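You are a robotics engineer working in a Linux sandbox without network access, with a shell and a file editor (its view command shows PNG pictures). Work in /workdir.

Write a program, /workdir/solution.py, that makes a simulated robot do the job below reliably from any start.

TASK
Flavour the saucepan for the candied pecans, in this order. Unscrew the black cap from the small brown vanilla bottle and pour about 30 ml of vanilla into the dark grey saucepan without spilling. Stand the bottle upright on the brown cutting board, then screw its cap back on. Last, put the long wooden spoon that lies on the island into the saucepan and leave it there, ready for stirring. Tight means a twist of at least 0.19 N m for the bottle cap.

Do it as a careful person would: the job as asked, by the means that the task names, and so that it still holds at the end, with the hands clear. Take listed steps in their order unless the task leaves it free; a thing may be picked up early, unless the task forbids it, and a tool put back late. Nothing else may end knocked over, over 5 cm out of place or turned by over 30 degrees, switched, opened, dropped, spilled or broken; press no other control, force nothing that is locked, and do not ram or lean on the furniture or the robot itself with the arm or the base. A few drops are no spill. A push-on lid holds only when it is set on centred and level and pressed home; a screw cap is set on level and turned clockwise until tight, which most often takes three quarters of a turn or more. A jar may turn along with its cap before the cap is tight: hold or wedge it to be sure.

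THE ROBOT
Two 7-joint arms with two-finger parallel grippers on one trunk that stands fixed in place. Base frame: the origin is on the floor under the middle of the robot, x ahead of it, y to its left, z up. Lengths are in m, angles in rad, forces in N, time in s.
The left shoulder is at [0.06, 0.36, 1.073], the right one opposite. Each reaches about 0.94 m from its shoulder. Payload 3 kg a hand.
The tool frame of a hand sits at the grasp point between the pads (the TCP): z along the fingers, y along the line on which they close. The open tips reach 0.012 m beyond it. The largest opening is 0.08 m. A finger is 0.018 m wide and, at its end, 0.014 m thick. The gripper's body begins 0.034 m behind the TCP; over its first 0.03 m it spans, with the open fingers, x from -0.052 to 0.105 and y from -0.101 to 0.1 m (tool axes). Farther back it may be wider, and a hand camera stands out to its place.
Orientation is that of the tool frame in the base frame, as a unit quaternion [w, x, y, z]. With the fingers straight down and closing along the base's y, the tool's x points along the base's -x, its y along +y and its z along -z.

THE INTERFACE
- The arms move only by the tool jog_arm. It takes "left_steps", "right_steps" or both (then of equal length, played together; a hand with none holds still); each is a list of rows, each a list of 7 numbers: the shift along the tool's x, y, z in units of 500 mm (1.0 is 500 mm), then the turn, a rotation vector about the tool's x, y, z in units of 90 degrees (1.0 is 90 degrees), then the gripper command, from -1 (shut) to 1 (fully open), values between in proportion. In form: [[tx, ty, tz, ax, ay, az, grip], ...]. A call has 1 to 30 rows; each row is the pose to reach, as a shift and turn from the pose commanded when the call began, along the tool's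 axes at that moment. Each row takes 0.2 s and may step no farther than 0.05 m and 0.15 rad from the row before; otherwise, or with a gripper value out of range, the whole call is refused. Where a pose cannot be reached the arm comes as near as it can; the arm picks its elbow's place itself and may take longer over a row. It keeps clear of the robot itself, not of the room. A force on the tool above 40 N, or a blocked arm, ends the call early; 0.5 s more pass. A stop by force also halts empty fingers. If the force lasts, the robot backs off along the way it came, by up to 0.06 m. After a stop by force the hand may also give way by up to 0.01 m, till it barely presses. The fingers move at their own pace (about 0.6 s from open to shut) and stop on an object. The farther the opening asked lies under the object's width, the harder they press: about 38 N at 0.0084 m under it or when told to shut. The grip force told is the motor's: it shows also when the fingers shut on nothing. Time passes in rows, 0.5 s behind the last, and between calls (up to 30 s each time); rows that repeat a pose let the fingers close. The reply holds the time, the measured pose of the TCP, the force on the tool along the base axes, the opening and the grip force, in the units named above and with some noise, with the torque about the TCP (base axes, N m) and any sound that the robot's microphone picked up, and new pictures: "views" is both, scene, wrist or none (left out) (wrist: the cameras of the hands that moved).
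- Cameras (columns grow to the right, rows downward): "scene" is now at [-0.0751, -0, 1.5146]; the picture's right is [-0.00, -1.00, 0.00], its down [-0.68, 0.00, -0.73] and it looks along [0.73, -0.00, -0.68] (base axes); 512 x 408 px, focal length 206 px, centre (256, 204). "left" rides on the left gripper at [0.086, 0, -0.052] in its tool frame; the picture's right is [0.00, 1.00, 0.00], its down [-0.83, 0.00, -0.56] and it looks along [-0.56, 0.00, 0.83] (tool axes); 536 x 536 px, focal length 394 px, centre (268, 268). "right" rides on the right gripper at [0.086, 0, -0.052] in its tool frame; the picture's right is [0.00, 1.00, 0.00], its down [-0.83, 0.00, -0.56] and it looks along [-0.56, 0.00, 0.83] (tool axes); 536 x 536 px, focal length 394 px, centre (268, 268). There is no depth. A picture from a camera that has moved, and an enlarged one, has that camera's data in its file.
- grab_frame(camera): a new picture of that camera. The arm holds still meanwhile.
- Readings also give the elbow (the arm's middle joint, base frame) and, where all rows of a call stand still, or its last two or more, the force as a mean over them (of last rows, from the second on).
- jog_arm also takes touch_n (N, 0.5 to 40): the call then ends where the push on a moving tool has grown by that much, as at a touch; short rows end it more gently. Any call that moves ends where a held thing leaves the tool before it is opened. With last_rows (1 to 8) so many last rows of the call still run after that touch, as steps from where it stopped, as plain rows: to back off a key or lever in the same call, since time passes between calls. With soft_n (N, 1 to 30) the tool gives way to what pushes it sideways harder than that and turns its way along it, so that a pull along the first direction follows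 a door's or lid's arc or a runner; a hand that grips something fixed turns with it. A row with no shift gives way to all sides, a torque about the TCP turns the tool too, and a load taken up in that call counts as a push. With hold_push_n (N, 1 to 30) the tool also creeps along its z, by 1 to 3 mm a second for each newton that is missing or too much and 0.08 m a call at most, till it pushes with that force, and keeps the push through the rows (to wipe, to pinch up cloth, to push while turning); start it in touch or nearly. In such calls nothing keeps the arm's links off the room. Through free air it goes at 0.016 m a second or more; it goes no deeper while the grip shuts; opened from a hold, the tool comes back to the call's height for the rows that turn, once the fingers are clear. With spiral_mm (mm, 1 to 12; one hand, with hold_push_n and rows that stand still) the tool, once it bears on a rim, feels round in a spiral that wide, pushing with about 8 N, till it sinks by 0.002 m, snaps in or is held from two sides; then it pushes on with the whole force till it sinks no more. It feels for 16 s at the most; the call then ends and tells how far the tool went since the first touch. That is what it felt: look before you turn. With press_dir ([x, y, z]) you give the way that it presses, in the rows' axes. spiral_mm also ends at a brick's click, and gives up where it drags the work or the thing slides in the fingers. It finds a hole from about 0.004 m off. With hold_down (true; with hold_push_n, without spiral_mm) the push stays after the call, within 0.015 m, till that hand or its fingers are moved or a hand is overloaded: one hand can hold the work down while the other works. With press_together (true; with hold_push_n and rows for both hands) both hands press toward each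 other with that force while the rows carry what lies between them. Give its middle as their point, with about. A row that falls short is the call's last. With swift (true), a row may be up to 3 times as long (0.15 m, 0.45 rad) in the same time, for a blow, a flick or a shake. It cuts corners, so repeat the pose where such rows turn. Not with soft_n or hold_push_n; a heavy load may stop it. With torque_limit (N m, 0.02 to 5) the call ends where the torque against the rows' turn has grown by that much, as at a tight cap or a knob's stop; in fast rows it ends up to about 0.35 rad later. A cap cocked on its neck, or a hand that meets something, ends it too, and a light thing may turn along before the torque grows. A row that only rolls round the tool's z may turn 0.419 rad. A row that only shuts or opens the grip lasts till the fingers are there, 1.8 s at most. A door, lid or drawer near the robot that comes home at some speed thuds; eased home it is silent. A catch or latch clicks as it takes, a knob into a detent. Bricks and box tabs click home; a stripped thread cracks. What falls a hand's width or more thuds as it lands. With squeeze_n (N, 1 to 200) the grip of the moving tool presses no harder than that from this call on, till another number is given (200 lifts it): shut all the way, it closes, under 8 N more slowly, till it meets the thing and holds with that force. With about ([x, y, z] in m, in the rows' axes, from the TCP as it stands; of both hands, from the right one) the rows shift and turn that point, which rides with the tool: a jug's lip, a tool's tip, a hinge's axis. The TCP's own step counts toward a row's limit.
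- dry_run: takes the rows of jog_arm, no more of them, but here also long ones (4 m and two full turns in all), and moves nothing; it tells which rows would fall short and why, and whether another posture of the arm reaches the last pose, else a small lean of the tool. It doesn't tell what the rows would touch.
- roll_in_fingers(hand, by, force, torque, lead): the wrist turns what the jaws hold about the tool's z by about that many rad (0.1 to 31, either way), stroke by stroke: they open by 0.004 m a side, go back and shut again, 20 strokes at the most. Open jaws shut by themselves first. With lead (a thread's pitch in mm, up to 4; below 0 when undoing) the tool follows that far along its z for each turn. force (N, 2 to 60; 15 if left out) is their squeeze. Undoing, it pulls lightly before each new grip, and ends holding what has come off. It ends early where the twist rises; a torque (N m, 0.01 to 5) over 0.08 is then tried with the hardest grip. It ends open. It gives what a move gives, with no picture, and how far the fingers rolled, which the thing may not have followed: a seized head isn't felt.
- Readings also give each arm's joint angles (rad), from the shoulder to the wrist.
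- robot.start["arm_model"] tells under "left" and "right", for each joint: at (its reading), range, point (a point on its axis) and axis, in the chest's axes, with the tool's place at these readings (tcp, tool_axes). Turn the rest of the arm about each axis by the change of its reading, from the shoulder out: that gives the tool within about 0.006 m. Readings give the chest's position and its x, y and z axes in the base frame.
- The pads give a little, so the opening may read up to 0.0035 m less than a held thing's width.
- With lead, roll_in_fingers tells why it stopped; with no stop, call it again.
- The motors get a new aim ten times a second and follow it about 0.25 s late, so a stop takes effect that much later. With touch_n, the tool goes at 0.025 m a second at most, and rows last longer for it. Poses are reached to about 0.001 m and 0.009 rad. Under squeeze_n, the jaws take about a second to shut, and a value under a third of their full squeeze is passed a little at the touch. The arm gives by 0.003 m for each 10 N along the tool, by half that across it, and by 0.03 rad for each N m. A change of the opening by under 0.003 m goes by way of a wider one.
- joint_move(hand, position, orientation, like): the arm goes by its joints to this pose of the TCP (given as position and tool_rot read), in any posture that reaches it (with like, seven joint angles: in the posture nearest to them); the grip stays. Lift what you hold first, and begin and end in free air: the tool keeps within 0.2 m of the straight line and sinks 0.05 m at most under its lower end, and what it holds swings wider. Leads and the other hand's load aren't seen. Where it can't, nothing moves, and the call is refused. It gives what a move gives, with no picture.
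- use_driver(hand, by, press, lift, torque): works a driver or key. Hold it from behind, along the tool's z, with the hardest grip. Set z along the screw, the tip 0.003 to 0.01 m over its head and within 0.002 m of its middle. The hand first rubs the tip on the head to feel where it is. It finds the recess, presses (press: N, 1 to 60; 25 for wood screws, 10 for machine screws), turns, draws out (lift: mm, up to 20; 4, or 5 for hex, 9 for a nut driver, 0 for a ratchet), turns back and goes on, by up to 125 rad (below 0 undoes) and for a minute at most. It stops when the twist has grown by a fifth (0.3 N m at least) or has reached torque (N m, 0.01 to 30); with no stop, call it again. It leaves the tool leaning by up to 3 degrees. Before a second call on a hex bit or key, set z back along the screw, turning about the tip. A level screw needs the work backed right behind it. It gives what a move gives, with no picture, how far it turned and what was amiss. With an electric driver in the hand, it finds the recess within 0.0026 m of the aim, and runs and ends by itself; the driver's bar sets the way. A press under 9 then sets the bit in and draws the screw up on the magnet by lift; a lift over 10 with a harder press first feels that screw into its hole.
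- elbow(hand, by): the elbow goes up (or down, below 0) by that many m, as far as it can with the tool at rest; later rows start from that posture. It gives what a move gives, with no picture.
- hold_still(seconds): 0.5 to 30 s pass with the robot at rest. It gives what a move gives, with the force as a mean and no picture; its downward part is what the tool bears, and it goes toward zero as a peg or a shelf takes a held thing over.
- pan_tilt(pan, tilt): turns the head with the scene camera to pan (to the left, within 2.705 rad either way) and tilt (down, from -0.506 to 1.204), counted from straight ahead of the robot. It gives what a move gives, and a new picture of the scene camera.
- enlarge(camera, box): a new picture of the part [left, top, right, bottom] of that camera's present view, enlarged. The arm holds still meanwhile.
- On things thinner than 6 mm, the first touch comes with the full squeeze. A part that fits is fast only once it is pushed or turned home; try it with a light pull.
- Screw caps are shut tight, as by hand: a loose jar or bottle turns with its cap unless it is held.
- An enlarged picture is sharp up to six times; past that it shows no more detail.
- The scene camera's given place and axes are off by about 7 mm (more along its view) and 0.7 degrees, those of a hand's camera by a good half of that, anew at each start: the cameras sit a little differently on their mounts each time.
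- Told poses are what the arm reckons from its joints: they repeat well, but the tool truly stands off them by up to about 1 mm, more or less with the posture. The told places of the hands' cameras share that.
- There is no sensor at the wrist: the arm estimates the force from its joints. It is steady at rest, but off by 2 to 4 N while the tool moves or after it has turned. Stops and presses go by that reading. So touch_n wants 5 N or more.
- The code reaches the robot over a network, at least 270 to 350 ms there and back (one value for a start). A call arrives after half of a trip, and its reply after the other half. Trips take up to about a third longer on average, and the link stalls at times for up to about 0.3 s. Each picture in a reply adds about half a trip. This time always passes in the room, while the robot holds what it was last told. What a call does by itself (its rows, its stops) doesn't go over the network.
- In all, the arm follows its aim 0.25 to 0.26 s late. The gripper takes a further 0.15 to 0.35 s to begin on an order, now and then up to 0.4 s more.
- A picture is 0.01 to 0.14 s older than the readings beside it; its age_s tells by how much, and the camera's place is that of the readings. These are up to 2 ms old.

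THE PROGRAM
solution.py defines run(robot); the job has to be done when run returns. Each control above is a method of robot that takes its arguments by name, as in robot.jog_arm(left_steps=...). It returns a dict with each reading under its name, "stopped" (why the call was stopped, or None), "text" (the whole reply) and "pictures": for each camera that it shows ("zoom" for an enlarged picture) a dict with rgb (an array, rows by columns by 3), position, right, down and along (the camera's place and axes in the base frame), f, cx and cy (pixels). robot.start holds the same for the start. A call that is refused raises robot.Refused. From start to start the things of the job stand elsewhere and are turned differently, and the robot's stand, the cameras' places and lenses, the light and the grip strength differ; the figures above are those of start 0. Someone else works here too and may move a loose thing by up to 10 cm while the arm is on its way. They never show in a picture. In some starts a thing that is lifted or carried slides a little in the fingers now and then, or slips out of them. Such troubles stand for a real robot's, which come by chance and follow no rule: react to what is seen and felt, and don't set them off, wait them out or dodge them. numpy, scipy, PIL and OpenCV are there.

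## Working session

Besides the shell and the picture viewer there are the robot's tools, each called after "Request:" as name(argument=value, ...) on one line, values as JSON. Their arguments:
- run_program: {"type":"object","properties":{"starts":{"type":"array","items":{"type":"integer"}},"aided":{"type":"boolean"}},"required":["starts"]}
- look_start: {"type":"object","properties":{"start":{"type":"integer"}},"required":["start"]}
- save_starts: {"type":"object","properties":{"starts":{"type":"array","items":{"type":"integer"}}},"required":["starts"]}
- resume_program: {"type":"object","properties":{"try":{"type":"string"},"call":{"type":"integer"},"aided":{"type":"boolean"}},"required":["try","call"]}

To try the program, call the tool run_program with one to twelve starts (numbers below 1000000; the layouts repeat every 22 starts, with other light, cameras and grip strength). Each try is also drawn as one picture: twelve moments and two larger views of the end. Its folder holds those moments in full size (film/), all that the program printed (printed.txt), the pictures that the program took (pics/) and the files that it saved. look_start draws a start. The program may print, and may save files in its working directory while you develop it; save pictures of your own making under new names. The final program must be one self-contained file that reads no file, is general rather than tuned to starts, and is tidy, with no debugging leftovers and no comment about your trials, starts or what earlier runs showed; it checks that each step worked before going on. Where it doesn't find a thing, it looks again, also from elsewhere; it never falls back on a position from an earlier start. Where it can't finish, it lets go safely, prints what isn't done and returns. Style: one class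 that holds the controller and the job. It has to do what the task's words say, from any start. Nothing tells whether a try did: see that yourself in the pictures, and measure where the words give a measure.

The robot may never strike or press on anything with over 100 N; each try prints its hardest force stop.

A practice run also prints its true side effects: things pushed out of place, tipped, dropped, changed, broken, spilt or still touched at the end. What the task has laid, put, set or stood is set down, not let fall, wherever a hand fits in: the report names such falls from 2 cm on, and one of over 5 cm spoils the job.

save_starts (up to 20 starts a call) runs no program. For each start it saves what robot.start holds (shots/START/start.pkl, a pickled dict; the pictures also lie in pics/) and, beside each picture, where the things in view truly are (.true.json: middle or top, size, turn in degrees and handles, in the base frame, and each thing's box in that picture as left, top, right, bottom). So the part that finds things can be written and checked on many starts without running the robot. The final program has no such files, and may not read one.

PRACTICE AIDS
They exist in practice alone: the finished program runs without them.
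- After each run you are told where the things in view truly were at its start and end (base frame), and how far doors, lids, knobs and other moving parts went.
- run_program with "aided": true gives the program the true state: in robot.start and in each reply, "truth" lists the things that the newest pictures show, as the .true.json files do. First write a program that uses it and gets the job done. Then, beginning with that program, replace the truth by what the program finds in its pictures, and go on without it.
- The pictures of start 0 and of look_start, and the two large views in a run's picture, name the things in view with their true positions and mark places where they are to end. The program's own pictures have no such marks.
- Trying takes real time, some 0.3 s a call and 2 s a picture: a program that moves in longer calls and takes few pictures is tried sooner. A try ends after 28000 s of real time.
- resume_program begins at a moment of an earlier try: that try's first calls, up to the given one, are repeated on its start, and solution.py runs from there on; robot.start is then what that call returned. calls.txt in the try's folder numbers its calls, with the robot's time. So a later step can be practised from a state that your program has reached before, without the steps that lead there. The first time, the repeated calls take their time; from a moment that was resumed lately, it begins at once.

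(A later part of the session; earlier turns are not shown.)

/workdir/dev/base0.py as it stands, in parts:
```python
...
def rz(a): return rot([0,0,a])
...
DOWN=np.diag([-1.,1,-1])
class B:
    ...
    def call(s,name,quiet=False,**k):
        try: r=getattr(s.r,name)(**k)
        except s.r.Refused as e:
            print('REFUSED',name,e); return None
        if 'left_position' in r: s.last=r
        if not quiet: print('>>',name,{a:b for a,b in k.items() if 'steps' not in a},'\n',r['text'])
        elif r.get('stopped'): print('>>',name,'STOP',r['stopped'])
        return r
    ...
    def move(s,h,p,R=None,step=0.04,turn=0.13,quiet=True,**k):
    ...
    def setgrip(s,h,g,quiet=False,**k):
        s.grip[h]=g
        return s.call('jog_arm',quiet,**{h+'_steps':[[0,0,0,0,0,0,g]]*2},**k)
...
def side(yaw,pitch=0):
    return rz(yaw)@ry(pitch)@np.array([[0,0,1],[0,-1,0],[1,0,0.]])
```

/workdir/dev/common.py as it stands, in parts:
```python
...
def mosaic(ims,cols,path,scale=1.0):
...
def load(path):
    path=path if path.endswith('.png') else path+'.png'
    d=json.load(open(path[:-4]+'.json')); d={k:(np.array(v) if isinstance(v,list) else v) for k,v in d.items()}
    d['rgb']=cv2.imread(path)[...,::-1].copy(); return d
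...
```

Request:
run_program(starts=[14], aided=true)

```text
start 14: the program ran to its end; ended at 24 s after 13 calls; force stops 0; side effects: vanilla is still touched; vanilla/cap is still touched; picture: runs/005_start14/film.png
truly, at the start (base frame, m): vanilla bottle middle [0.601, -0.172, 0.982], turned 155.0 degrees; saucepan middle [0.698, 0.089, 0.988], turned -80.0 degrees; cutting board top [0.722, 0.106, 0.921], turned 90.0 degrees; wooden spoon middle [0.5, 0.13, 0.921], turned 90.0 degrees; bottle cap middle [0.601, -0.172, 1.044], turned 155.0 degrees; cutting board middle [0.722, 0.106, 0.918], turned 89.0 degrees
truly, at the end (base frame, m): vanilla bottle middle [0.623, -0.024, 1.002], turned 155.0 degrees; saucepan middle [0.698, 0.089, 0.988], turned -80.0 degrees; cutting board top [0.722, 0.106, 0.921], turned 90.0 degrees; wooden spoon middle [0.5, 0.13, 0.921], turned 90.0 degrees; bottle cap middle [0.623, -0.024, 1.064], turned 155.0 degrees; cutting board middle [0.722, 0.106, 0.918], turned 89.0 degrees; patterned bowl middle [0.846, 0.039, 0.946], turned 100.0 degrees; teaspoon middle [0.845, 0.085, 0.956], turned -77.0 degrees; island top drawer middle [0.654, -0.12, 0.752], slid to 0.0 (shut 0.0, open 0.39); sugar spoon middle [0.806, -0.235, 0.962], turned -88.0 degrees; small green bowl middle [0.806, -0.263, 0.949], turned 90.0 degrees; bag of pecans middle [0.56, -0.415, 0.97]; tasting spoon middle [0.964, 0.248, 0.972], turned -112.0 degrees; green mug middle [0.962, 0.24, 0.958], turned -84.0 degrees; glass measuring cup middle [0.886, -0.392, 0.961], turned 58.0 degrees
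truly, parts that move: island top drawer slides from 0 (shut) to 390 (open) mm: 0 at the start, 0 to 0 on the way, 0 at the end
[3.142, -2.618]
chest position: [0.0002, 0.0001, 1.073]
chest axes: [[1.0, 0.0, -0.0001], [0.0, 1.0, 0.0], [0.0001, 0.0, 1.0]]
head pan, tilt: [0.108, 0.574]
[{'name': 'vanilla bottle', 'centre': [0.623, -0.024, 1.002], 'size': [0.06, 0.06, 0.134], 'yaw': 155.0, 'tilt': 0, 'foot_top_z': [0.935, 1.069]}, {'name': 'saucepan', 'centre': [0.698, 0.089, 0.988], 'size': [0.359, 0.182, 0.133], 'yaw': -80.0, 'tilt': 0, 'foot_top_z': [0.921, 1.054], 'handles': [[0.719, -0.026, 1.045]]}, {'name': 'cutting board', 'top': [0.722, 0.106, 0.921], 'size': [0.4, 0.3], 'yaw': 90.0}, {'name': 'wooden spoon', 'centre': [0.5, 0.13, 0.921], 'size': [0.29, 0.049, 0.012], 'yaw': 90.0, 'tilt': 0, 'foot_top_z': [0.915, 0.927]}, {'name': 'bottle cap', 'centre': [0.623, -0.024, 1.064], 'size': [0.03, 0.03, 0.017], 'yaw': 155.0, 'tilt': 0, 'foot_top_z': [1.056, 1.073]}, {'name': 'cutting board', 'centre': [0.722, 0.106, 0.918], 'size': [0.447, 0.335, 0.006], 'yaw': 89.0, 'tilt': 0, 'foot_top_z': [0.915, 0.921]}, {'name': 'patterned bowl', 'centre': [0.846, 0.039, 0.946], 'size': [0.156, 0.152, 0.049], 'yaw': 100.0, 'tilt': 0, 'foot_top_z': [0.921, 0.97]}, {'name': 'teaspoon', 'centre': [0.845, 0.085, 0.956], 'size': [0.128, 0.03, 0.015], 'yaw': -77.0, 'tilt': 26, 'foot_top_z': [0.92, 0.991]}, {'name': 'island top drawer', 'centre': [0.654, -0.12, 0.752], 'handles': [[0.439, -0.12, 0.775]], 'moves': 'slides', 'axis': [-1.0, 0.0, 0.0], 'now': 0.0, 'shut_open': [0.0, 0.39]}, {'name': 'sugar spoon', 'centre': [0.806, -0.235, 0.962], 'size': [0.145, 0.03, 0.015], 'yaw': -88.0, 'tilt': 33, 'foot_top_z': [0.916, 1.009]}, {'name': 'small green bowl', 'centre': [0.806, -0.263, 0.949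], 'size': [0.131, 0.128, 0.069], 'yaw': 90.0, 'tilt': 0, 'foot_top_z': [0.915, 0.984]}, {'name': 'bag of pecans', 'centre': [0.56, -0.415, 0.97], 'corners': [[0.533, -0.468, 0.958], [0.592, -0.461, 0.933], [0.592, -0.371, 0.949], [0.543, -0.357, 0.984]], 'top_z': 1.081}, {'name': 'tasting spoon', 'centre': [0.964, 0.248, 0.972], 'size': [0.121, 0.026, 0.009], 'yaw': -112.0, 'tilt': 51, 'foot_top_z': [0.921, 1.022]}, {'name': 'green mug', 'centre': [0.962, 0.24, 0.958], 'size': [0.111, 0.078, 0.086], 'yaw': -84.0, 'tilt': 0, 'foot_top_z': [0.915, 1.001]}, {'name': 'glass measuring cup', 'centre': [0.886, -0.392, 0.961], 'size': [0.157, 0.11, 0.093], 'yaw': 58.0, 'tilt': 0, 'foot_top_z': [0.915, 1.008], 'handles': [[0.848, -0.452, 0.973]]}]
>> dry_run {} 
 every row is in reach
>> dry_run {} 
 every row is in reach
```

```bash
cd /workdir; dev/show
```

```text
/workdir/runs/005_start14
000_left.png 000_right.png 000_scene.png 002_right.png 004_right.png 011_left.png 014_left.png 014_scene.png 
move right [ 0.601 -0.172  1.12 ] err [ 0.0002 -0.0002 -0.0002] 0.0 q [0.192, 0.044, 0.145, 1.887, -0.007, 1.211, 0.339] F [0.6, 1.0, 0.4] t 2.5
>> grab_frame {'camera': 'right'} 
 taken
move right [ 0.601 -0.172  1.05 ] err [-0.0006  0.0001  0.0002] 0.0 q [0.194, 0.093, 0.145, 2.009, -0.016, 1.042, 0.346] F [1.5, 0.5, -0.1] t 4.6
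>> jog_arm {'views': 'wrist'} 
left_position: [0.6013, 0.3193, 1.2903]
left_tool_rot: [0.0, 0.0, 1.0, 0.0]
left_wrist_force: [1.3, 0.3, -1.8]
left_mean force: [1.15, 0.16, -1.84]
left_ft_torque: [0.07, 0.28, -0.1]
left_finger_gap: 0.0799
left_gripper_force: 0.2
left_joint angles: [0.056, -0.019, 0.019, 1.525, 0.0, 1.634, 0.075]
right_position: [0.6004, -0.1719, 1.0503]
right_tool_rot: [0.0, 0.0, 1.0, 0.0]
right_wrist_force: [1.5, 0.5, -0.1]
right_mean force: [1.54, 0.43, -0.09]
right_ft_torque: [-0.02, 0.13, 0.01]
right_finger_gap: 0.0295
right_gripper_force: 36.6
right_joint angles: [0.194, 0.093, 0.145, 2.009, -0.016, 1.042, 0.347]
right joints allow a turn about the tool's z of: [1.745, -4.014]
>> joint_move {'hand': 'left', 'position': [0.502, -0.024000000000000007, 1.12], 'orientation': [0.0, 0.7071067811865475, 0.0, 0.7071067811865475], 'like': [0.6, 0.4, 0.1, 2.2, -2.3, 1.0, -0.6]} 
left_position: [0.5017, -0.0244, 1.1196]
left_tool_rot: [0.0, 0.707, 0.0, 0.707]
left_wrist_force: [-1.9, 0.3, -1.4]
left_ft_torque: [-0.03, -0.73, -0.49]
left_finger_gap: 0.0799
left_gripper_force: 0.2
left_joint angles: [0.799, -0.044, 0.148, 2.379, -2.03, 1.134, -0.702]
right_position: [0.6004, -0.1718, 1.0503]
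right_tool_rot: [0.0, 0.0, 1.0, 0.0]
right_wrist_force: [1.3, 0.3, -0.5]
right_ft_torque: [-0.22, 0.29, 0.06]
right_finger_gap: 0.0295
right_gripper_force: 37.1
right_joint angles: [0.194, 0.093, 0.145, 2.009, -0.016, 1.042, 0.347]
move left [ 0.522 -0.024  0.994] err [0.0002 0.0005 0.0005] 0.0024 q [0.791, 0.257, 0.147, 2.344, -2.15, 1.288, -0.469] F [-3.1, -0.4, -2.4] t 12.9
move right [ 0.601 -0.172  1.071] err [0.0004 0.     0.    ] 0.0 q [0.194, 0.077, 0.145, 1.974, -0.012, 1.091, 0.344] F [2.2, 1.3, -3.7] t 14.3
move right [ 0.622 -0.024  1.071] err [ 0.0002 -0.0003 -0.0006] 0.0 q [0.346, 0.335, 0.225, 1.628, -0.08, 1.187, 0.588] F [1.1, 1.6, -2.5] t 16.8
>> grab_frame {'camera': 'left'} 
 taken
move left [ 0.622 -0.024  0.994] err [ 0.0005  0.     -0.0003] 0.0028 q [0.698, 0.403, 0.075, 2.105, -2.276, 1.152, -0.49] F [-4.7, -1.4, -1.3] t 20.2
>> jog_arm {'views': 'both'} 
left_position: [0.6225, -0.0239, 0.9938]
left_tool_rot: [0.001, 0.707, -0.001, 0.707]
left_wrist_force: [-3.8, 0.2, -0.7]
left_mean force: [-4.57, -0.68, -1.29]
left_ft_torque: [-0.03, -0.62, -0.38]
left_finger_gap: 0.0583
left_gripper_force: 37.3
left_joint angles: [0.698, 0.403, 0.075, 2.107, -2.279, 1.15, -0.489]
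right_position: [0.6222, -0.0241, 1.0711]
right_tool_rot: [0.0, 0.001, 1.0, -0.001]
right_wrist_force: [0.5, 1.2, -2.5]
right_mean force: [0.48, 1.35, -2.6]
right_ft_torque: [-0.18, 0.17, -0.08]
right_finger_gap: 0.0295
right_gripper_force: 37.2
right_joint angles: [0.346, 0.335, 0.225, 1.627, -0.08, 1.189, 0.59]
left joints allow a turn about the tool's z of: [3.142, -2.618]
[{'name': 'vanilla bottle', 'centre': [0.623, -0.024, 1.002], 'size': [0.06, 0.06, 0.134], 'yaw': 155.0, 'tilt': 0, 'foot_top_z': [0.935, 1.069]}, {'name': 'saucepan', 'centre': [0.698, 0.089, 0.988], 'size': [0.359, 0.182, 0.133], 'yaw': -80.0, 'tilt': 0, 'foot_top_z': [0.921, 1.054], 'handles': [[0.719, -0.026, 1.045]]}, {'name': 'cutting board', 'top': [0.722, 0.106, 0.921], 'size': [0.4, 0.3], 'yaw': 90.0}, {'name': 'wooden spoon', 'centre': [0.5, 0.13, 0.921], 'size': [0.29, 0.049, 0.012], 'yaw': 90.0, 'tilt': 0, 'foot_top_z': [0.915, 0.927]}, {'name': 'bottle cap', 'centre': [0.623, -0.0
>> dry_run {} 
 every row is in reach
>> dry_run {} 
 every row is in reach
```

View /workdir/runs/005_start14/film.png

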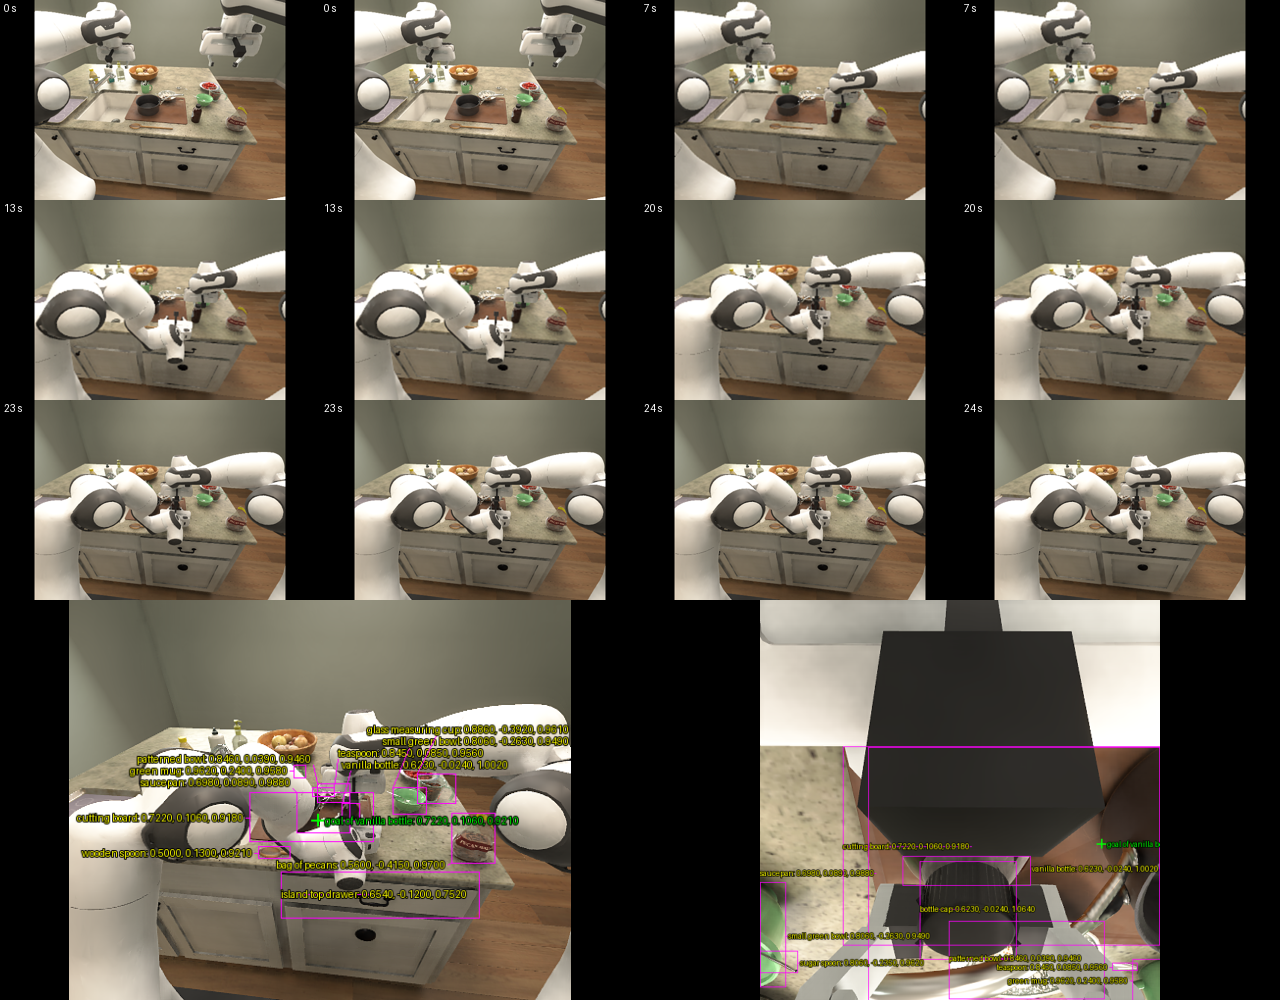

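```bash
cd /workdir/dev; cat > mos <<'E'
#!/usr/bin/env python3
# mos RUNNO cols scale name...
import sys; sys.path.insert(0,'/workdir/dev')
from common import *
d=glob.glob(f'/workdir/runs/{int(sys.argv[1]):03d}_*')[0]
fs=[]
for n in sys.argv[4:]: fs+=sorted(glob.glob(f'{d}/pics/{n}*.png')) if not n.startswith('f') else sorted(glob.glob(f'{d}/film/{n[1:]}*.png'))
ims=[]
for f in fs:
    i=cv2.imread(f)[...,::-1].copy(); s=float(sys.argv[3])
    if s!=1: i=cv2.resize(i,None,fx=s,fy=s,interpolation=cv2.INTER_AREA)
    cv2.putText(i,f.split('/')[-1][:-4],(3,14),0,0.5,(255,255,0),1); ims.append(i)
mosaic(ims,int(sys.argv[2]),'/tmp/a.png')
E
chmod +x mos; ./mos 5 2 1 002 004 011 014_left; cat ../runs/005*/calls.txt
```

```text
1 2.5 s jog_arm
2 2.8 s grab_frame
3 4.6 s jog_arm
4 6.7 s jog_arm
5 10.6 s joint_move
6 12.9 s jog_arm
7 14.3 s jog_arm
8 16.8 s jog_arm
9 17.2 s grab_frame
10 20.2 s jog_arm
11 22.5 s jog_arm
12 23.2 s dry_run
13 23.5 s dry_run
```

View /tmp/a.png

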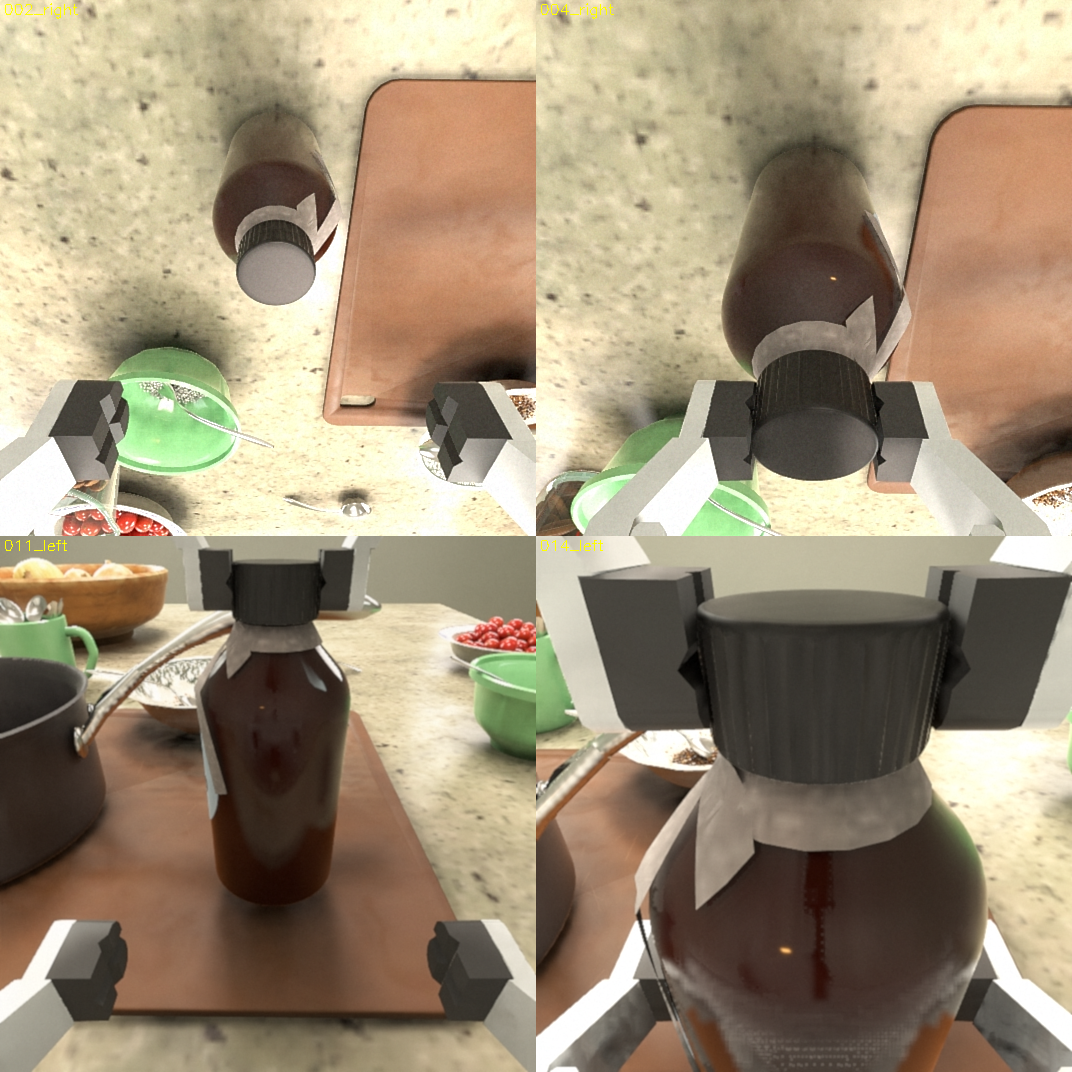

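```bash
cd /workdir; cat >> dev/base0.py <<'E'
def tr(r,names=('vanilla bottle','bottle cap')):
    for t in r.get('truth',[]):
        if t['name'] in names: print('    TRUE',{k:v for k,v in t.items() if k!='size'})
def brief(r,h):
    extra=[l for l in r['text'].split('\n') if not l.startswith(('left_','right_','chest','head','clock'))]
    print(' ',h,r[h+'_position'],'q7',r[h+'_joint angles'][6],'gap',r[h+'_finger_gap'],r[h+'_gripper_force'],'F',r[h+'_wrist_force'],'T',r[h+'_ft_torque'],'t',r['clock'],r['stopped'],extra)
E
cat dev/base0.py > solution.py; cat >> solution.py <<'E'
def run(robot):
    b=B(robot)
    for k in range(12):
        r=b.call('roll_in_fingers',True,hand='right',by=-0.7,force=38,lead=-3,torque=1.0)
        brief(r,'right')
        tr(b.call('grab_frame',True,camera='left'))
        if r['right_finger_gap']<0.031: break
E
```

```text
(no output)
```

Request:
resume_program(try="005_start14", call=11, aided=true)

```text
start 14: the program ran to its end; ended at 142 s after 24 calls; force stops 0; side effects: vanilla is still touched; picture: runs/006_start14/film.png
truly, at the start (base frame, m): vanilla bottle middle [0.601, -0.172, 0.982], turned 155.0 degrees; saucepan middle [0.698, 0.089, 0.988], turned -80.0 degrees; cutting board top [0.722, 0.106, 0.921], turned 90.0 degrees; wooden spoon middle [0.5, 0.13, 0.921], turned 90.0 degrees; bottle cap middle [0.601, -0.172, 1.044], turned 155.0 degrees; cutting board middle [0.722, 0.106, 0.918], turned 89.0 degrees
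truly, at the end (base frame, m): vanilla bottle middle [0.623, -0.024, 1.002], turned 154.0 degrees; saucepan middle [0.698, 0.089, 0.988], turned -80.0 degrees; cutting board top [0.722, 0.106, 0.921], turned 90.0 degrees; wooden spoon middle [0.5, 0.13, 0.921], turned 90.0 degrees; bottle cap middle [0.623, -0.025, 1.067], turned -79.0 degrees; cutting board middle [0.722, 0.106, 0.918], turned 89.0 degrees; patterned bowl middle [0.846, 0.039, 0.946], turned 100.0 degrees; teaspoon middle [0.845, 0.085, 0.956], turned -77.0 degrees; island top drawer middle [0.654, -0.12, 0.752], slid to 0.0 (shut 0.0, open 0.39); sugar spoon middle [0.806, -0.235, 0.962], turned -88.0 degrees; small green bowl middle [0.806, -0.263, 0.949], turned 90.0 degrees; bag of pecans middle [0.56, -0.415, 0.97]; green mug middle [0.962, 0.24, 0.958], turned -84.0 degrees; glass measuring cup middle [0.886, -0.392, 0.961], turned 58.0 degrees
truly, parts that move: island top drawer slides from 0 (shut) to 390 (open) mm: 0 at the start, 0 to 0 on the way, 0 at the end
e': 'bottle cap', 'centre': [0.622, -0.024, 1.066], 'yaw': 35.0, 'tilt': 0, 'foot_top_z': [1.058, 1.075]}
  right [0.6225, -0.0248, 1.0737] q7 -3.122 gap 0.0457 0.1 F [1.7, 3.5, 4.3] T [-0.29, 0.19, -0.18] t 77.8 None ['fingers rolled: -0.698', 'strokes: 1']
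    TRUE {'name': 'vanilla bottle', 'centre': [0.623, -0.024, 1.002], 'yaw': 155.0, 'tilt': 0, 'foot_top_z': [0.935, 1.069]}
    TRUE {'name': 'bottle cap', 'centre': [0.622, -0.025, 1.067], 'yaw': 75.0, 'tilt': 0, 'foot_top_z': [1.058, 1.075]}
  right [0.6218, -0.025, 1.0741] q7 -2.876 gap 0.0457 0.0 F [1.8, 4.8, 5.2] T [-0.38, 0.22, -0.02] t 92.2 None ['fingers rolled: -0.698', 'strokes: 1']
    TRUE {'name': 'vanilla bottle', 'centre': [0.623, -0.024, 1.002], 'yaw': 155.0, 'tilt': 0, 'foot_top_z': [0.935, 1.069]}
    TRUE {'name': 'bottle cap', 'centre': [0.622, -0.025, 1.067], 'yaw': 115.0, 'tilt': 0, 'foot_top_z': [1.058, 1.075]}
  right [0.622, -0.0249, 1.0745] q7 -3.541 gap 0.0457 0.1 F [1.1, 3.6, 3.6] T [-0.2, 0.28, -0.2] t 98.8 None ['fingers rolled: -0.698', 'strokes: 1']
    TRUE {'name': 'vanilla bottle', 'centre': [0.623, -0.024, 1.002], 'yaw': 154.0, 'tilt': 0, 'foot_top_z': [0.935, 1.069]}
    TRUE {'name': 'bottle cap', 'centre': [0.622, -0.024, 1.067], 'yaw': 156.0, 'tilt': 0, 'foot_top_z': [1.058, 1.075]}
  right [0.6221, -0.0247, 1.0748] q7 -3.196 gap 0.0464 0.0 F [1.8, 3.8, 4.6] T [-0.21, 0.28, -0.18] t 113.2 None ['fingers rolled: -0.698', 'strokes: 1']
    TRUE {'name': 'vanilla bottle', 'centre': [0.623, -0.024, 1.002], 'yaw': 154.0, 'tilt': 0, 'foot_top_z': [0.935, 1.069]}
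    TRUE {'name': 'bottle cap', 'centre': [0.622, -0.024, 1.067], 'yaw': -163.0, 'tilt': 0, 'foot_top_z': [1.058, 1.075]}
  right [0.6227, -0.0251, 1.0752] q7 -3.115 gap 0.0454 0.1 F [1.5, 3.1, 4.1] T [-0.13, 0.18, -0.13] t 127.2 None ['fingers rolled: -0.698', 'strokes: 1']
    TRUE {'name': 'vanilla bottle', 'centre': [0.623, -0.024, 1.002], 'yaw': 154.0, 'tilt': 0, 'foot_top_z': [0.935, 1.069]}
    TRUE {'name': 'bottle cap', 'centre': [0.622, -0.025, 1.067], 'yaw': -122.0, 'tilt': 0, 'foot_top_z': [1.058, 1.075]}
  right [0.6222, -0.0246, 1.0756] q7 -2.763 gap 0.0454 0.1 F [2.9, 3.8, 4.8] T [-0.23, 0.34, -0.19] t 141.8 None ['fingers rolled: -0.698', 'strokes: 2']
    TRUE {'name': 'vanilla bottle', 'centre': [0.623, -0.024, 1.002], 'yaw': 154.0, 'tilt': 0, 'foot_top_z': [0.935, 1.069]}
    TRUE {'name': 'bottle cap', 'centre': [0.623, -0.025, 1.067], 'yaw': -79.0, 'tilt': 0, 'foot_top_z': [1.058, 1.075]}
```

```bash
cd /workdir; dev/show
```

```text
/workdir/runs/006_start14
015_left.png 015_scene.png 018_left.png 021_left.png 024_left.png 027_left.png 030_left.png 033_left.png 036_left.png 039_left.png 042_left.png 045_left.png 048_left.png 051_left.png 
  right [0.6223, -0.0238, 1.0716] q7 -0.089 gap 0.0454 0.1 F [0.6, 2.3, -0.3] T [-0.22, 0.15, -0.22] t 28.9 None ['fingers rolled: -0.698', 'strokes: 1']
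    TRUE {'name': 'vanilla bottle', 'centre': [0.623, -0.024, 1.002], 'yaw': 155.0, 'tilt': 0, 'foot_top_z': [0.935, 1.069]}
    TRUE {'name': 'bottle cap', 'centre': [0.623, -0.024, 1.064], 'yaw': -165.0, 'tilt': 0, 'foot_top_z': [1.056, 1.073]}
  right [0.6226, -0.0243, 1.072] q7 -0.777 gap 0.0454 0.1 F [2.3, 2.7, 2.7] T [-0.1, 0.24, -0.13] t 35.8 None ['fingers rolled: -0.698', 'strokes: 1']
    TRUE {'name': 'vanilla bottle', 'centre': [0.623, -0.024, 1.002], 'yaw': 155.0, 'tilt': 0, 'foot_top_z': [0.935, 1.069]}
    TRUE {'name': 'bottle cap', 'centre': [0.622, -0.024, 1.065], 'yaw': -125.0, 'tilt': 0, 'foot_top_z': [1.056, 1.073]}
  right [0.6226, -0.0243, 1.0724] q7 -1.454 gap 0.0454 0.1 F [2.5, 3.1, 4.2] T [-0.17, 0.3, -0.2] t 42.7 None ['fingers rolled: -0.698', 'strokes: 1']
    TRUE {'name': 'vanilla bottle', 'centre': [0.623, -0.024, 1.002], 'yaw': 155.0, 'tilt': 0, 'foot_top_z': [0.935, 1.069]}
    TRUE {'name': 'bottle cap', 'centre': [0.623, -0.024, 1.065], 'yaw': -85.0, 'tilt': 0, 'foot_top_z': [1.057, 1.074]}
  right [0.6225, -0.0242, 1.0727] q7 -2.133 gap 0.0454 0.0 F [2.5, 3.3, 5.2] T [-0.2, 0.21, -0.18] t 49.6 None ['fingers rolled: -0.698', 'strokes: 1']
    TRUE {'name': 'vanilla bottle', 'centre': [0.623, -0.024, 1.002], 'yaw': 155.0, 'tilt': 0, 'foot_top_z': [0.935, 1.069]}
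    TRUE {'name': 'bottle cap', 'centre': [0.622, -0.024, 1.065], 'yaw': -45.0, 'tilt': 0, 'foot_top_z': [1.057, 1.074]}
  right [0.6222, -0.0244, 1.0729] q7 -2.801 gap 0.0454 0.0 F [1.7, 3.5, 4.2] T [-0.3, 0.28, -0.21] t 56.4 None ['fingers rolled: -0.698', 'strokes: 1']
    TRUE {'name': 'vanilla bottle', 'centre': [0.623, -0.024, 1.002], 'yaw': 155.0, 'tilt': 0, 'foot_top_z': [0.935, 1.069]}
    TRUE {'name': 'bottle cap', 'centre': [0.622, -0.024, 1.066], 'yaw': -5.0, 'tilt': 0, 'foot_top_z': [1.057, 1.074]}
  right [0.6227, -0.0248, 1.0734] q7 -2.457 gap 0.0457 0.0 F [1.5, 3.6, 3.8] T [-0.13, 0.37, -0.11] t 71.0 None ['fingers rolled: -0.698', 'strokes: 2']
    TRUE {'name': 'vanilla bottle', 'centre': [0.623, -0.024, 1.002], 'yaw': 155.0, 'tilt': 0, 'foot_top_z': [0.935, 1.069]}
    TRUE {'name': 'bottle cap', 'centre': [0.622, -0.024, 1.066], 'yaw': 35.0, 'tilt': 0, 'foot_top_z': [1.058, 1.075]}
  right [0.6225, -0.0248, 1.0737] q7 -3.122 gap 0.0457 0.1 F [1.7, 3.5, 4.3] T [-0.29, 0.19, -0.18] t 77.8 None ['fingers rolled: -0.698', 'strokes: 1']
    TRUE {'name': 'vanilla bottle', 'centre': [0.623, -0.024, 1.002], 'yaw': 155.0, 'tilt': 0, 'foot_top_z': [0.935, 1.069]}
    TRUE {'name': 'bottle cap', 'centre': [0.622, -0.025, 1.067], 'yaw': 75.0, 'tilt': 0, 'foot_top_z': [1.058, 1.075]}
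  right [0.6218, -0.025, 1.0741] q7 -2.876 gap 0.0457 0.0 F [1.8, 4.8, 5.2] T [-0.38, 0.22, -0.02] t 92.2 None ['fingers rolled: -0.698', 'strokes: 1']
    TRUE {'name': 'vanilla bottle', 'centre': [0.623, -0.024, 1.002], 'yaw': 155.0, 'tilt': 0, 'foot_top_z': [0.935, 1.069]}
    TRUE {'name': 'bottle cap', 'centre': [0.622, -0.025, 1.067], 'yaw': 115.0, 'tilt': 0, 'foot_top_z': [1.058, 1.075]}
  right [0.622, -0.0249, 1.0745] q7 -3.541 gap 0.0457 0.1 F [1.1, 3.6, 3.6] T [-0.2, 0.28, -0.2] t 98.8 None ['fingers rolled: -0.698', 'strokes: 1']
    TRUE {'name': 'vanilla bottle', 'centre': [0.623, -0.024, 1.002], 'yaw': 154.0, 'tilt': 0, 'foot_top_z': [0.935, 1.069]}
    TRUE {'name': 'bottle cap', 'centre': [0.622, -0.024, 1.067], 'yaw': 156.0, 'tilt': 0, 'foot_top_z': [1.058, 1.075]}
  right [0.6221, -0.0247, 1.0748] q7 -3.196 gap 0.0464 0.0 F [1.8, 3.8, 4.6] T [-0.21, 0.28, -0.18] t 113.2 None ['fingers rolled: -0.698', 'strokes: 1']
    TRUE {'name': 'vanilla bottle', 'centre': [0.623, -0.024, 1.002], 'yaw': 154.0, 'tilt': 0, 'foot_top_z': [0.935, 1.069]}
    TRUE {'name': 'bottle cap', 'centre': [0.622, -0.024, 1.067], 'yaw': -163.0, 'tilt': 0, 'foot_top_z': [1.058, 1.075]}
  right [0.6227, -0.0251, 1.0752] q7 -3.115 gap 0.0454 0.1 F [1.5, 3.1, 4.1] T [-0.13, 0.18, -0.13] t 127.2 None ['fingers rolled: -0.698', 'strokes: 1']
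    TRUE {'name': 'vanilla bottle', 'centre': [0.623, -0.024, 1.002], 'yaw': 154.0, 'tilt': 0, 'foot_top_z': [0.935, 1.069]}
    TRUE {'name': 'bottle cap', 'centre': [0.622, -0.025, 1.067], 'yaw': -122.0, 'tilt': 0, 'foot_top_z': [1.058, 1.075]}
  right [0.6222, -0.0246, 1.0756] q7 -2.763 gap 0.0454 0.1 F [2.9, 3.8, 4.8] T [-0.23, 0.34, -0.19] t 141.8 None ['fingers rolled: -0.698', 'strokes: 2']
    TRUE {'name': 'vanilla bottle', 'centre': [0.623, -0.024, 1.002], 'yaw': 154.0, 'tilt': 0, 'foot_top_z': [0.935, 1.069]}
    TRUE {'name': 'bottle cap', 'centre': [0.623, -0.025, 1.067], 'yaw': -79.0, 'tilt': 0, 'foot_top_z': [1.058, 1.075]}
```

```bash
cd /workdir; tail -3 runs/006*/calls.txt; cat dev/base0.py > solution.py; cat >> solution.py <<'E'
def run(robot):
    b=B(robot)
    pan=np.array([0.6826,0.1762,1.015])
    p,R=b.pose('right')
    b.setgrip('right',-1,True)
    b.move('right',p+[0,0,0.03],R,step=0.005,views='wrist')
    tr(b.call('grab_frame',True,camera='left'))
    b.move('right',p+[0,-0.12,0.15],R)
    b.move('right',p+[0,-0.12,0.15],rz(np.pi/2)@DOWN)
    pl,Rl=b.pose('left')
    b.move('left',[pl[0],pl[1],1.13],Rl,step=0.02)
    yaw=0.5; d=rz(yaw)@[0,-1,0]
    def pose(phi):
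        R=side(yaw)@rz(phi)
        p=pan-d*(0.02+0.076*np.sin(phi)); p[2]=1.13
        return p,R
    b.move('left',*pose(0),step=0.02,turn=0.06)
    b.move('right',pan+[0,-0.10,0.22],rz(np.pi/2)@DOWN)
    b.call('grab_frame',True,camera='right')
    for deg in (30,45,55,60,65,70,75,80):
        r=b.move('left',*pose(np.radians(deg)),turn=0.06,views='wrist'); brief(r,'left')
        r=b.call('grab_frame',True,camera='right'); tr(r,('vanilla bottle','saucepan'))
E
```

```text
33 127.5 s grab_frame
34 141.8 s roll_in_fingers
35 142.1 s grab_frame
```

Request:
resume_program(try="006_start14", call=27, aided=true)

```text
start 14: the program ran to its end; ended at 130 s after 25 calls; force stops 0; side effects: vanilla tipped; vanilla is still touched; vanilla/cap is still touched; picture: runs/007_start14/film.png
truly, at the start (base frame, m): vanilla bottle middle [0.601, -0.172, 0.982], turned 155.0 degrees; saucepan middle [0.698, 0.089, 0.988], turned -80.0 degrees; cutting board top [0.722, 0.106, 0.921], turned 90.0 degrees; wooden spoon middle [0.5, 0.13, 0.921], turned 90.0 degrees; bottle cap middle [0.601, -0.172, 1.044], turned 155.0 degrees; cutting board middle [0.722, 0.106, 0.918], turned 89.0 degrees
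truly, at the end (base frame, m): vanilla bottle middle [0.642, 0.252, 1.131], turned -157.0 degrees; saucepan middle [0.698, 0.089, 0.988], turned -80.0 degrees; wooden spoon middle [0.5, 0.13, 0.921], turned 90.0 degrees; bottle cap middle [0.664, 0.009, 1.224], turned 2.0 degrees; cutting board middle [0.722, 0.106, 0.918], turned 89.0 degrees; teaspoon middle [0.845, 0.085, 0.956], turned -77.0 degrees; patterned bowl middle [0.846, 0.039, 0.946], turned 100.0 degrees; tasting spoon middle [0.957, 0.259, 0.971], turned 101.0 degrees; tasting spoon middle [0.96, 0.262, 0.971], turned 52.0 degrees; green mug middle [0.962, 0.24, 0.958], turned -84.0 degrees; tasting spoon middle [0.966, 0.26, 0.972], turned -6.0 degrees; small green bowl middle [0.806, -0.263, 0.949], turned 90.0 degrees
truly, parts that move: island top drawer slides from 0 (shut) to 390 (open) mm: 0 at the start, 0 to 0 on the way, 0 at the end
handles': [[0.719, -0.026, 1.045]]}
move left [0.64   0.2542 1.13  ] err [ 0.0005  0.0007 -0.0001] 0.008 q [0.468, -0.065, -0.073, 2.374, -2.073, 1.093, -1.838] F [-4.0, 0.0, -3.7] t 122.9
  left [0.6405, 0.2549, 1.1299] q7 -1.838 gap 0.058 36.6 F [-4.0, 0.0, -3.7] T [-0.27, -0.34, -0.67] t 122.9 None ["left joints allow a turn about the tool's z of: [1.745, -3.84]"]
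    TRUE {'name': 'vanilla bottle', 'centre': [0.645, 0.248, 1.133], 'yaw': -163.0, 'tilt': 65, 'foot_top_z': [1.069, 1.198]}
    TRUE {'name': 'saucepan', 'centre': [0.698, 0.089, 0.988], 'yaw': -80.0, 'tilt': 0, 'foot_top_z': [0.921, 1.054], 'handles': [[0.719, -0.026, 1.045]]}
move left [0.6388 0.2564 1.13  ] err [-0.0009 -0.0005 -0.0002] 0.0096 q [0.466, -0.07, -0.07, 2.379, -2.059, 1.096, -1.941] F [-2.1, -0.1, -4.5] t 124.8
  left [0.6379, 0.2559, 1.1298] q7 -1.941 gap 0.058 37.2 F [-2.1, -0.1, -4.5] T [-0.17, -0.31, -0.55] t 124.8 None ["left joints allow a turn about the tool's z of: [1.571, -4.014]"]
    TRUE {'name': 'vanilla bottle', 'centre': [0.643, 0.249, 1.133], 'yaw': -160.0, 'tilt': 70, 'foot_top_z': [1.073, 1.193]}
    TRUE {'name': 'saucepan', 'centre': [0.698, 0.089, 0.988], 'yaw': -80.0, 'tilt': 0, 'foot_top_z': [0.921, 1.054], 'handles': [[0.719, -0.026, 1.045]]}
move left [0.6378 0.2582 1.13  ] err [ 0.0001 -0.0002 -0.0001] 0.0032 q [0.461, -0.073, -0.072, 2.382, -2.075, 1.091, -2.012] F [-1.7, -0.1, -2.8] t 126.7
  left [0.6379, 0.258, 1.1299] q7 -2.012 gap 0.058 37.0 F [-1.7, -0.1, -2.8] T [-0.28, -0.14, -0.5] t 126.7 None ["left joints allow a turn about the tool's z of: [1.571, -4.014]"]
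    TRUE {'name': 'vanilla bottle', 'centre': [0.642, 0.251, 1.132], 'yaw': -159.0, 'tilt': 75, 'foot_top_z': [1.076, 1.188]}
    TRUE {'name': 'saucepan', 'centre': [0.698, 0.089, 0.988], 'yaw': -80.0, 'tilt': 0, 'foot_top_z': [0.921, 1.054], 'handles': [[0.719, -0.026, 1.045]]}
move left [0.6371 0.2594 1.13  ] err [ 0.0008 -0.     -0.0004] 0.0132 q [0.456, -0.08, -0.073, 2.386, -2.084, 1.073, -2.105] F [-1.9, 0.7, -3.9] t 128.7
  left [0.6379, 0.2594, 1.1296] q7 -2.105 gap 0.058 37.4 F [-1.9, 0.7, -3.9] T [-0.32, -0.22, -0.73] t 128.7 None ["left joints allow a turn about the tool's z of: [1.396, -4.189]"]
    TRUE {'name': 'vanilla bottle', 'centre': [0.642, 0.252, 1.131], 'yaw': -157.0, 'tilt': 80, 'foot_top_z': [1.08, 1.182]}
    TRUE {'name': 'saucepan', 'centre': [0.698, 0.089, 0.988], 'yaw': -80.0, 'tilt': 0, 'foot_top_z': [0.921, 1.054], 'handles': [[0.719, -0.026, 1.045]]}
```

```bash
cd /workdir; W=220 dev/show | grep -v saucepan
```

```text
/workdir/runs/007_start14
041_left.png 043_right.png 044_left.png 053_right.png 054_left.png 055_right.png 056_left.png 057_right.png 059_left.png 060_right.png 061_left.png 062_right.png 063_left.png 064_right.png 065_left.png 067_right.png 068_left.png 069_right.png 070_left.png 071_right.png 
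move right [ 0.6219 -0.0253  1.104 ] err [-0.0003  0.0004 -0.0003] 0.0 q [-0.017, 0.384, 0.672, 1.555, -0.248, 1.295, -2.885] F [1.3, 4.8, 4.2] t 96.6
    TRUE {'name': 'vanilla bottle', 'centre': [0.623, -0.024, 1.002], 'yaw': 154.0, 'tilt': 0, 'foot_top_z': [0.935, 1.069]}
    TRUE {'name': 'bottle cap', 'centre': [0.623, -0.025, 1.096], 'yaw': 116.0, 'tilt': 0, 'foot_top_z': [1.088, 1.105]}
move right [ 0.6219 -0.1453  1.224 ] err [-0.0008 -0.0008 -0.0004] 0.002 q [-0.208, 0.168, 0.639, 1.499, -0.103, 1.515, -3.142] F [0.6, 4.2, 4.6] t 99.1
move right [ 0.6219 -0.1453  1.224 ] err [0.0011 0.0001 0.0004] 0.0035 q [-0.073, 0.154, 0.485, 1.499, -0.072, 1.503, -1.162] F [0.9, 2.3, 4.4] t 103.2
move left [ 0.6224 -0.0239  1.13  ] err [-0.0005  0.0002  0.0005] 0.0 q [0.67, 0.155, 0.077, 2.091, -2.175, 0.965, -0.709] F [-2.9, -0.5, -6.2] t 105.5
move left [0.673  0.1938 1.13  ] err [ 0.0002 -0.0007  0.    ] 0.0018 q [0.527, 0.087, -0.042, 2.192, -1.976, 1.136, -0.773] F [-3.5, 0.0, -4.3] t 108.7
move right [0.6826 0.0762 1.235 ] err [-0.0191 -0.0665 -0.0036] 0.0035 q [0.407, 0.778, 0.426, 0.511, -0.309, 1.881, -0.955] F [1.0, 3.6, 2.9] t 111.1
move left [0.6548 0.2271 1.13  ] err [0.0003 0.0002 0.0001] 0.0054 q [0.503, 0.003, -0.063, 2.295, -2.023, 1.117, -1.258] F [-2.8, -0.7, -5.0] t 114.3
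  left [0.6551, 0.2273, 1.1301] q7 -1.258 gap 0.058 37.0 F [-2.8, -0.7, -5.0] T [-0.12, -0.5, -0.49] t 114.3 None ["left joints allow a turn about the tool's z of: [2.269, -3.316]"]
    TRUE {'name': 'vanilla bottle', 'centre': [0.658, 0.223, 1.137], 'yaw': -174.0, 'tilt': 30, 'foot_top_z': [1.059, 1.215]}
move left [0.6472 0.2409 1.13  ] err [-0.0003  0.0003 -0.0005] 0.0012 q [0.487, -0.033, -0.07, 2.337, -2.047, 1.103, -1.506] F [-3.9, 0.5, -4.3] t 116.8
  left [0.6469, 0.2412, 1.1295] q7 -1.506 gap 0.058 37.3 F [-3.9, 0.5, -4.3] T [-0.2, -0.48, -0.77] t 116.8 None ["left joints allow a turn about the tool's z of: [2.094, -3.491]"]
    TRUE {'name': 'vanilla bottle', 'centre': [0.65, 0.236, 1.136], 'yaw': -170.0, 'tilt': 45, 'foot_top_z': [1.06, 1.211]}
move left [0.6432 0.2484 1.13  ] err [-0.0003  0.0002  0.0001] 0.0021 q [0.478, -0.052, -0.073, 2.358, -2.059, 1.098, -1.676] F [-2.9, 0.6, -4.3] t 119.1
  left [0.6429, 0.2486, 1.1301] q7 -1.676 gap 0.058 36.5 F [-2.9, 0.6, -4.3] T [-0.24, -0.44, -0.8] t 119.1 None ["left joints allow a turn about the tool's z of: [1.92, -3.665]"]
    TRUE {'name': 'vanilla bottle', 'centre': [0.647, 0.242, 1.135], 'yaw': -167.0, 'tilt': 55, 'foot_top_z': [1.064, 1.206]}
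move left [0.6415 0.2515 1.13  ] err [ 0.0003 -0.0005  0.0007] 0.0053 q [0.473, -0.059, -0.073, 2.363, -2.059, 1.089, -1.768] F [-1.7, -0.1, -4.9] t 121.0
  left [0.6418, 0.251, 1.1307] q7 -1.768 gap 0.058 37.0 F [-1.7, -0.1, -4.9] T [-0.09, -0.4, -0.65] t 121.0 None ["left joints allow a turn about the tool's z of: [1.745, -3.84]"]
    TRUE {'name': 'vanilla bottle', 'centre': [0.646, 0.245, 1.135], 'yaw': -165.0, 'tilt': 60, 'foot_top_z': [1.066, 1.203]}
move left [0.64   0.2542 1.13  ] err [ 0.0005  0.0007 -0.0001] 0.008 q [0.468, -0.065, -0.073, 2.374, -2.073, 1.093, -1.838] F [-4.0, 0.0, -3.7] t 122.9
  left [0.6405, 0.2549, 1.1299] q7 -1.838 gap 0.058 36.6 F [-4.0, 0.0, -3.7] T [-0.27, -0.34, -0.67] t 122.9 None ["left joints allow a turn about the tool's z of: [1.745, -3.84]"]
    TRUE {'name': 'vanilla bottle', 'centre': [0.645, 0.248, 1.133], 'yaw': -163.0, 'tilt': 65, 'foot_top_z': [1.069, 1.198]}
move left [0.6388 0.2564 1.13  ] err [-0.0009 -0.0005 -0.0002] 0.0096 q [0.466, -0.07, -0.07, 2.379, -2.059, 1.096, -1.941] F [-2.1, -0.1, -4.5] t 124.8
  left [0.6379, 0.2559, 1.1298] q7 -1.941 gap 0.058 37.2 F [-2.1, -0.1, -4.5] T [-0.17, -0.31, -0.55] t 124.8 None ["left joints allow a turn about the tool's z of: [1.571, -4.014]"]
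    TRUE {'name': 'vanilla bottle', 'centre': [0.643, 0.249, 1.133], 'yaw': -160.0, 'tilt': 70, 'foot_top_z': [1.073, 1.193]}
move left [0.6378 0.2582 1.13  ] err [ 0.0001 -0.0002 -0.0001] 0.0032 q [0.461, -0.073, -0.072, 2.382, -2.075, 1.091, -2.012] F [-1.7, -0.1, -2.8] t 126.7
  left [0.6379, 0.258, 1.1299] q7 -2.012 gap 0.058 37.0 F [-1.7, -0.1, -2.8] T [-0.28, -0.14, -0.5] t 126.7 None ["left joints allow a turn about the tool's z of: [1.571, -4.014]"]
    TRUE {'name': 'vanilla bottle', 'centre': [0.642, 0.251, 1.132], 'yaw': -159.0, 'tilt': 75, 'foot_top_z': [1.076, 1.188]}
move left [0.6371 0.2594 1.13  ] err [ 0.0008 -0.     -0.0004] 0.0132 q [0.456, -0.08, -0.073, 2.386, -2.084, 1.073, -2.105] F [-1.9, 0.7, -3.9] t 128.7
  left [0.6379, 0.2594, 1.1296] q7 -2.105 gap 0.058 37.4 F [-1.9, 0.7, -3.9] T [-0.32, -0.22, -0.73] t 128.7 None ["left joints allow a turn about the tool's z of: [1.396, -4.189]"]
    TRUE {'name': 'vanilla bottle', 'centre': [0.642, 0.252, 1.131], 'yaw': -157.0, 'tilt': 80, 'foot_top_z': [1.08, 1.182]}
```

```bash
cd /workdir; dev/mos 7 3 0.75 041 044 043 053 071 070
```

```text
(no output)
```

View /tmp/a.png

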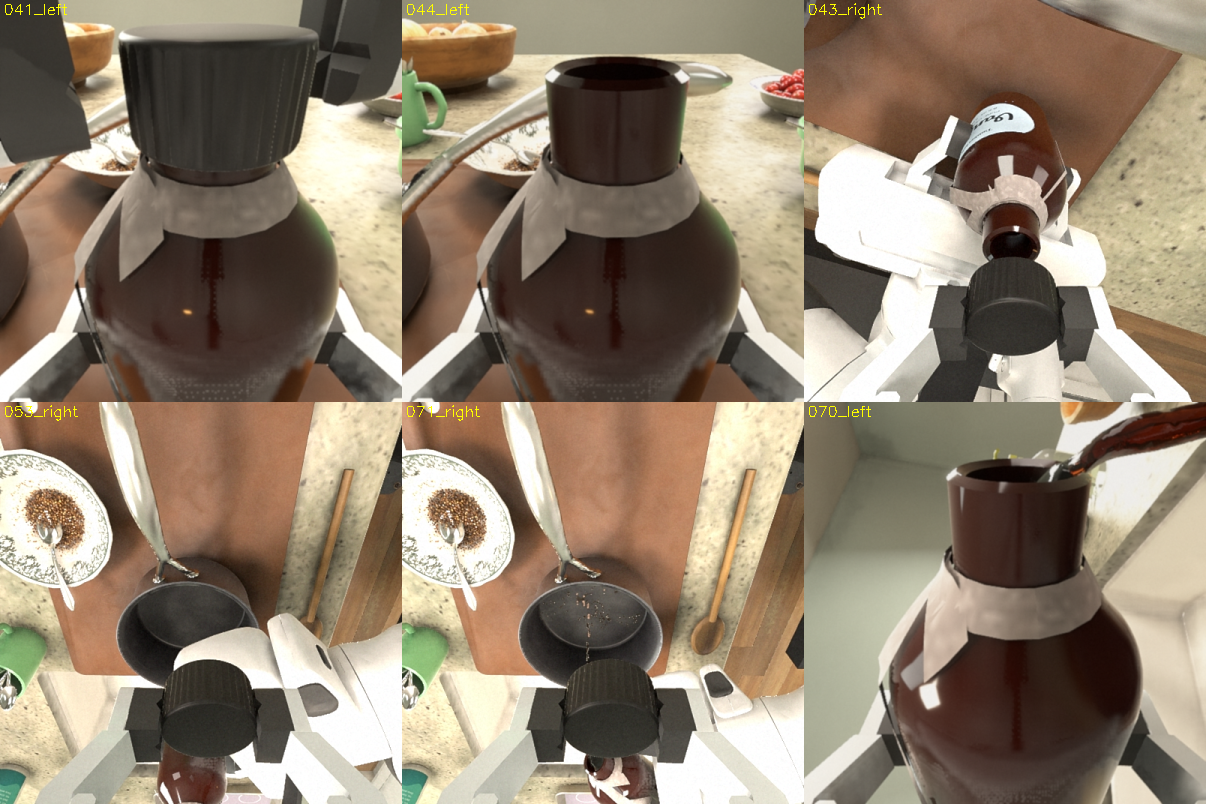

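```bash
cd /workdir/dev; python3 -c "
from common import *
D='../runs/007_start14/pics/'
a=[load(D+n)['rgb'][0:250,236:536] for n in ('063_left','065_left','068_left','070_left')]
a+=[cv2.resize(load(D+n)['rgb'][200:400,150:350],None,fx=1.5,fy=1.5,interpolation=cv2.INTER_CUBIC) for n in ('064_right','067_right','069_right','071_right')]
mosaic(a,4,'/tmp/a.png')"; tail -22 ../runs/007*/calls.txt
```

```text
31 99.1 s jog_arm
32 103.2 s jog_arm
33 105.5 s jog_arm
34 108.7 s jog_arm
35 111.1 s jog_arm
36 111.5 s grab_frame
37 114.3 s jog_arm
38 114.8 s grab_frame
39 116.8 s jog_arm
40 117.5 s grab_frame
41 119.1 s jog_arm
42 119.6 s grab_frame
43 121.0 s jog_arm
44 121.5 s grab_frame
45 122.9 s jog_arm
46 123.4 s grab_frame
47 124.8 s jog_arm
48 125.3 s grab_frame
49 126.7 s jog_arm
50 127.3 s grab_frame
51 128.7 s jog_arm
52 129.2 s grab_frame
```

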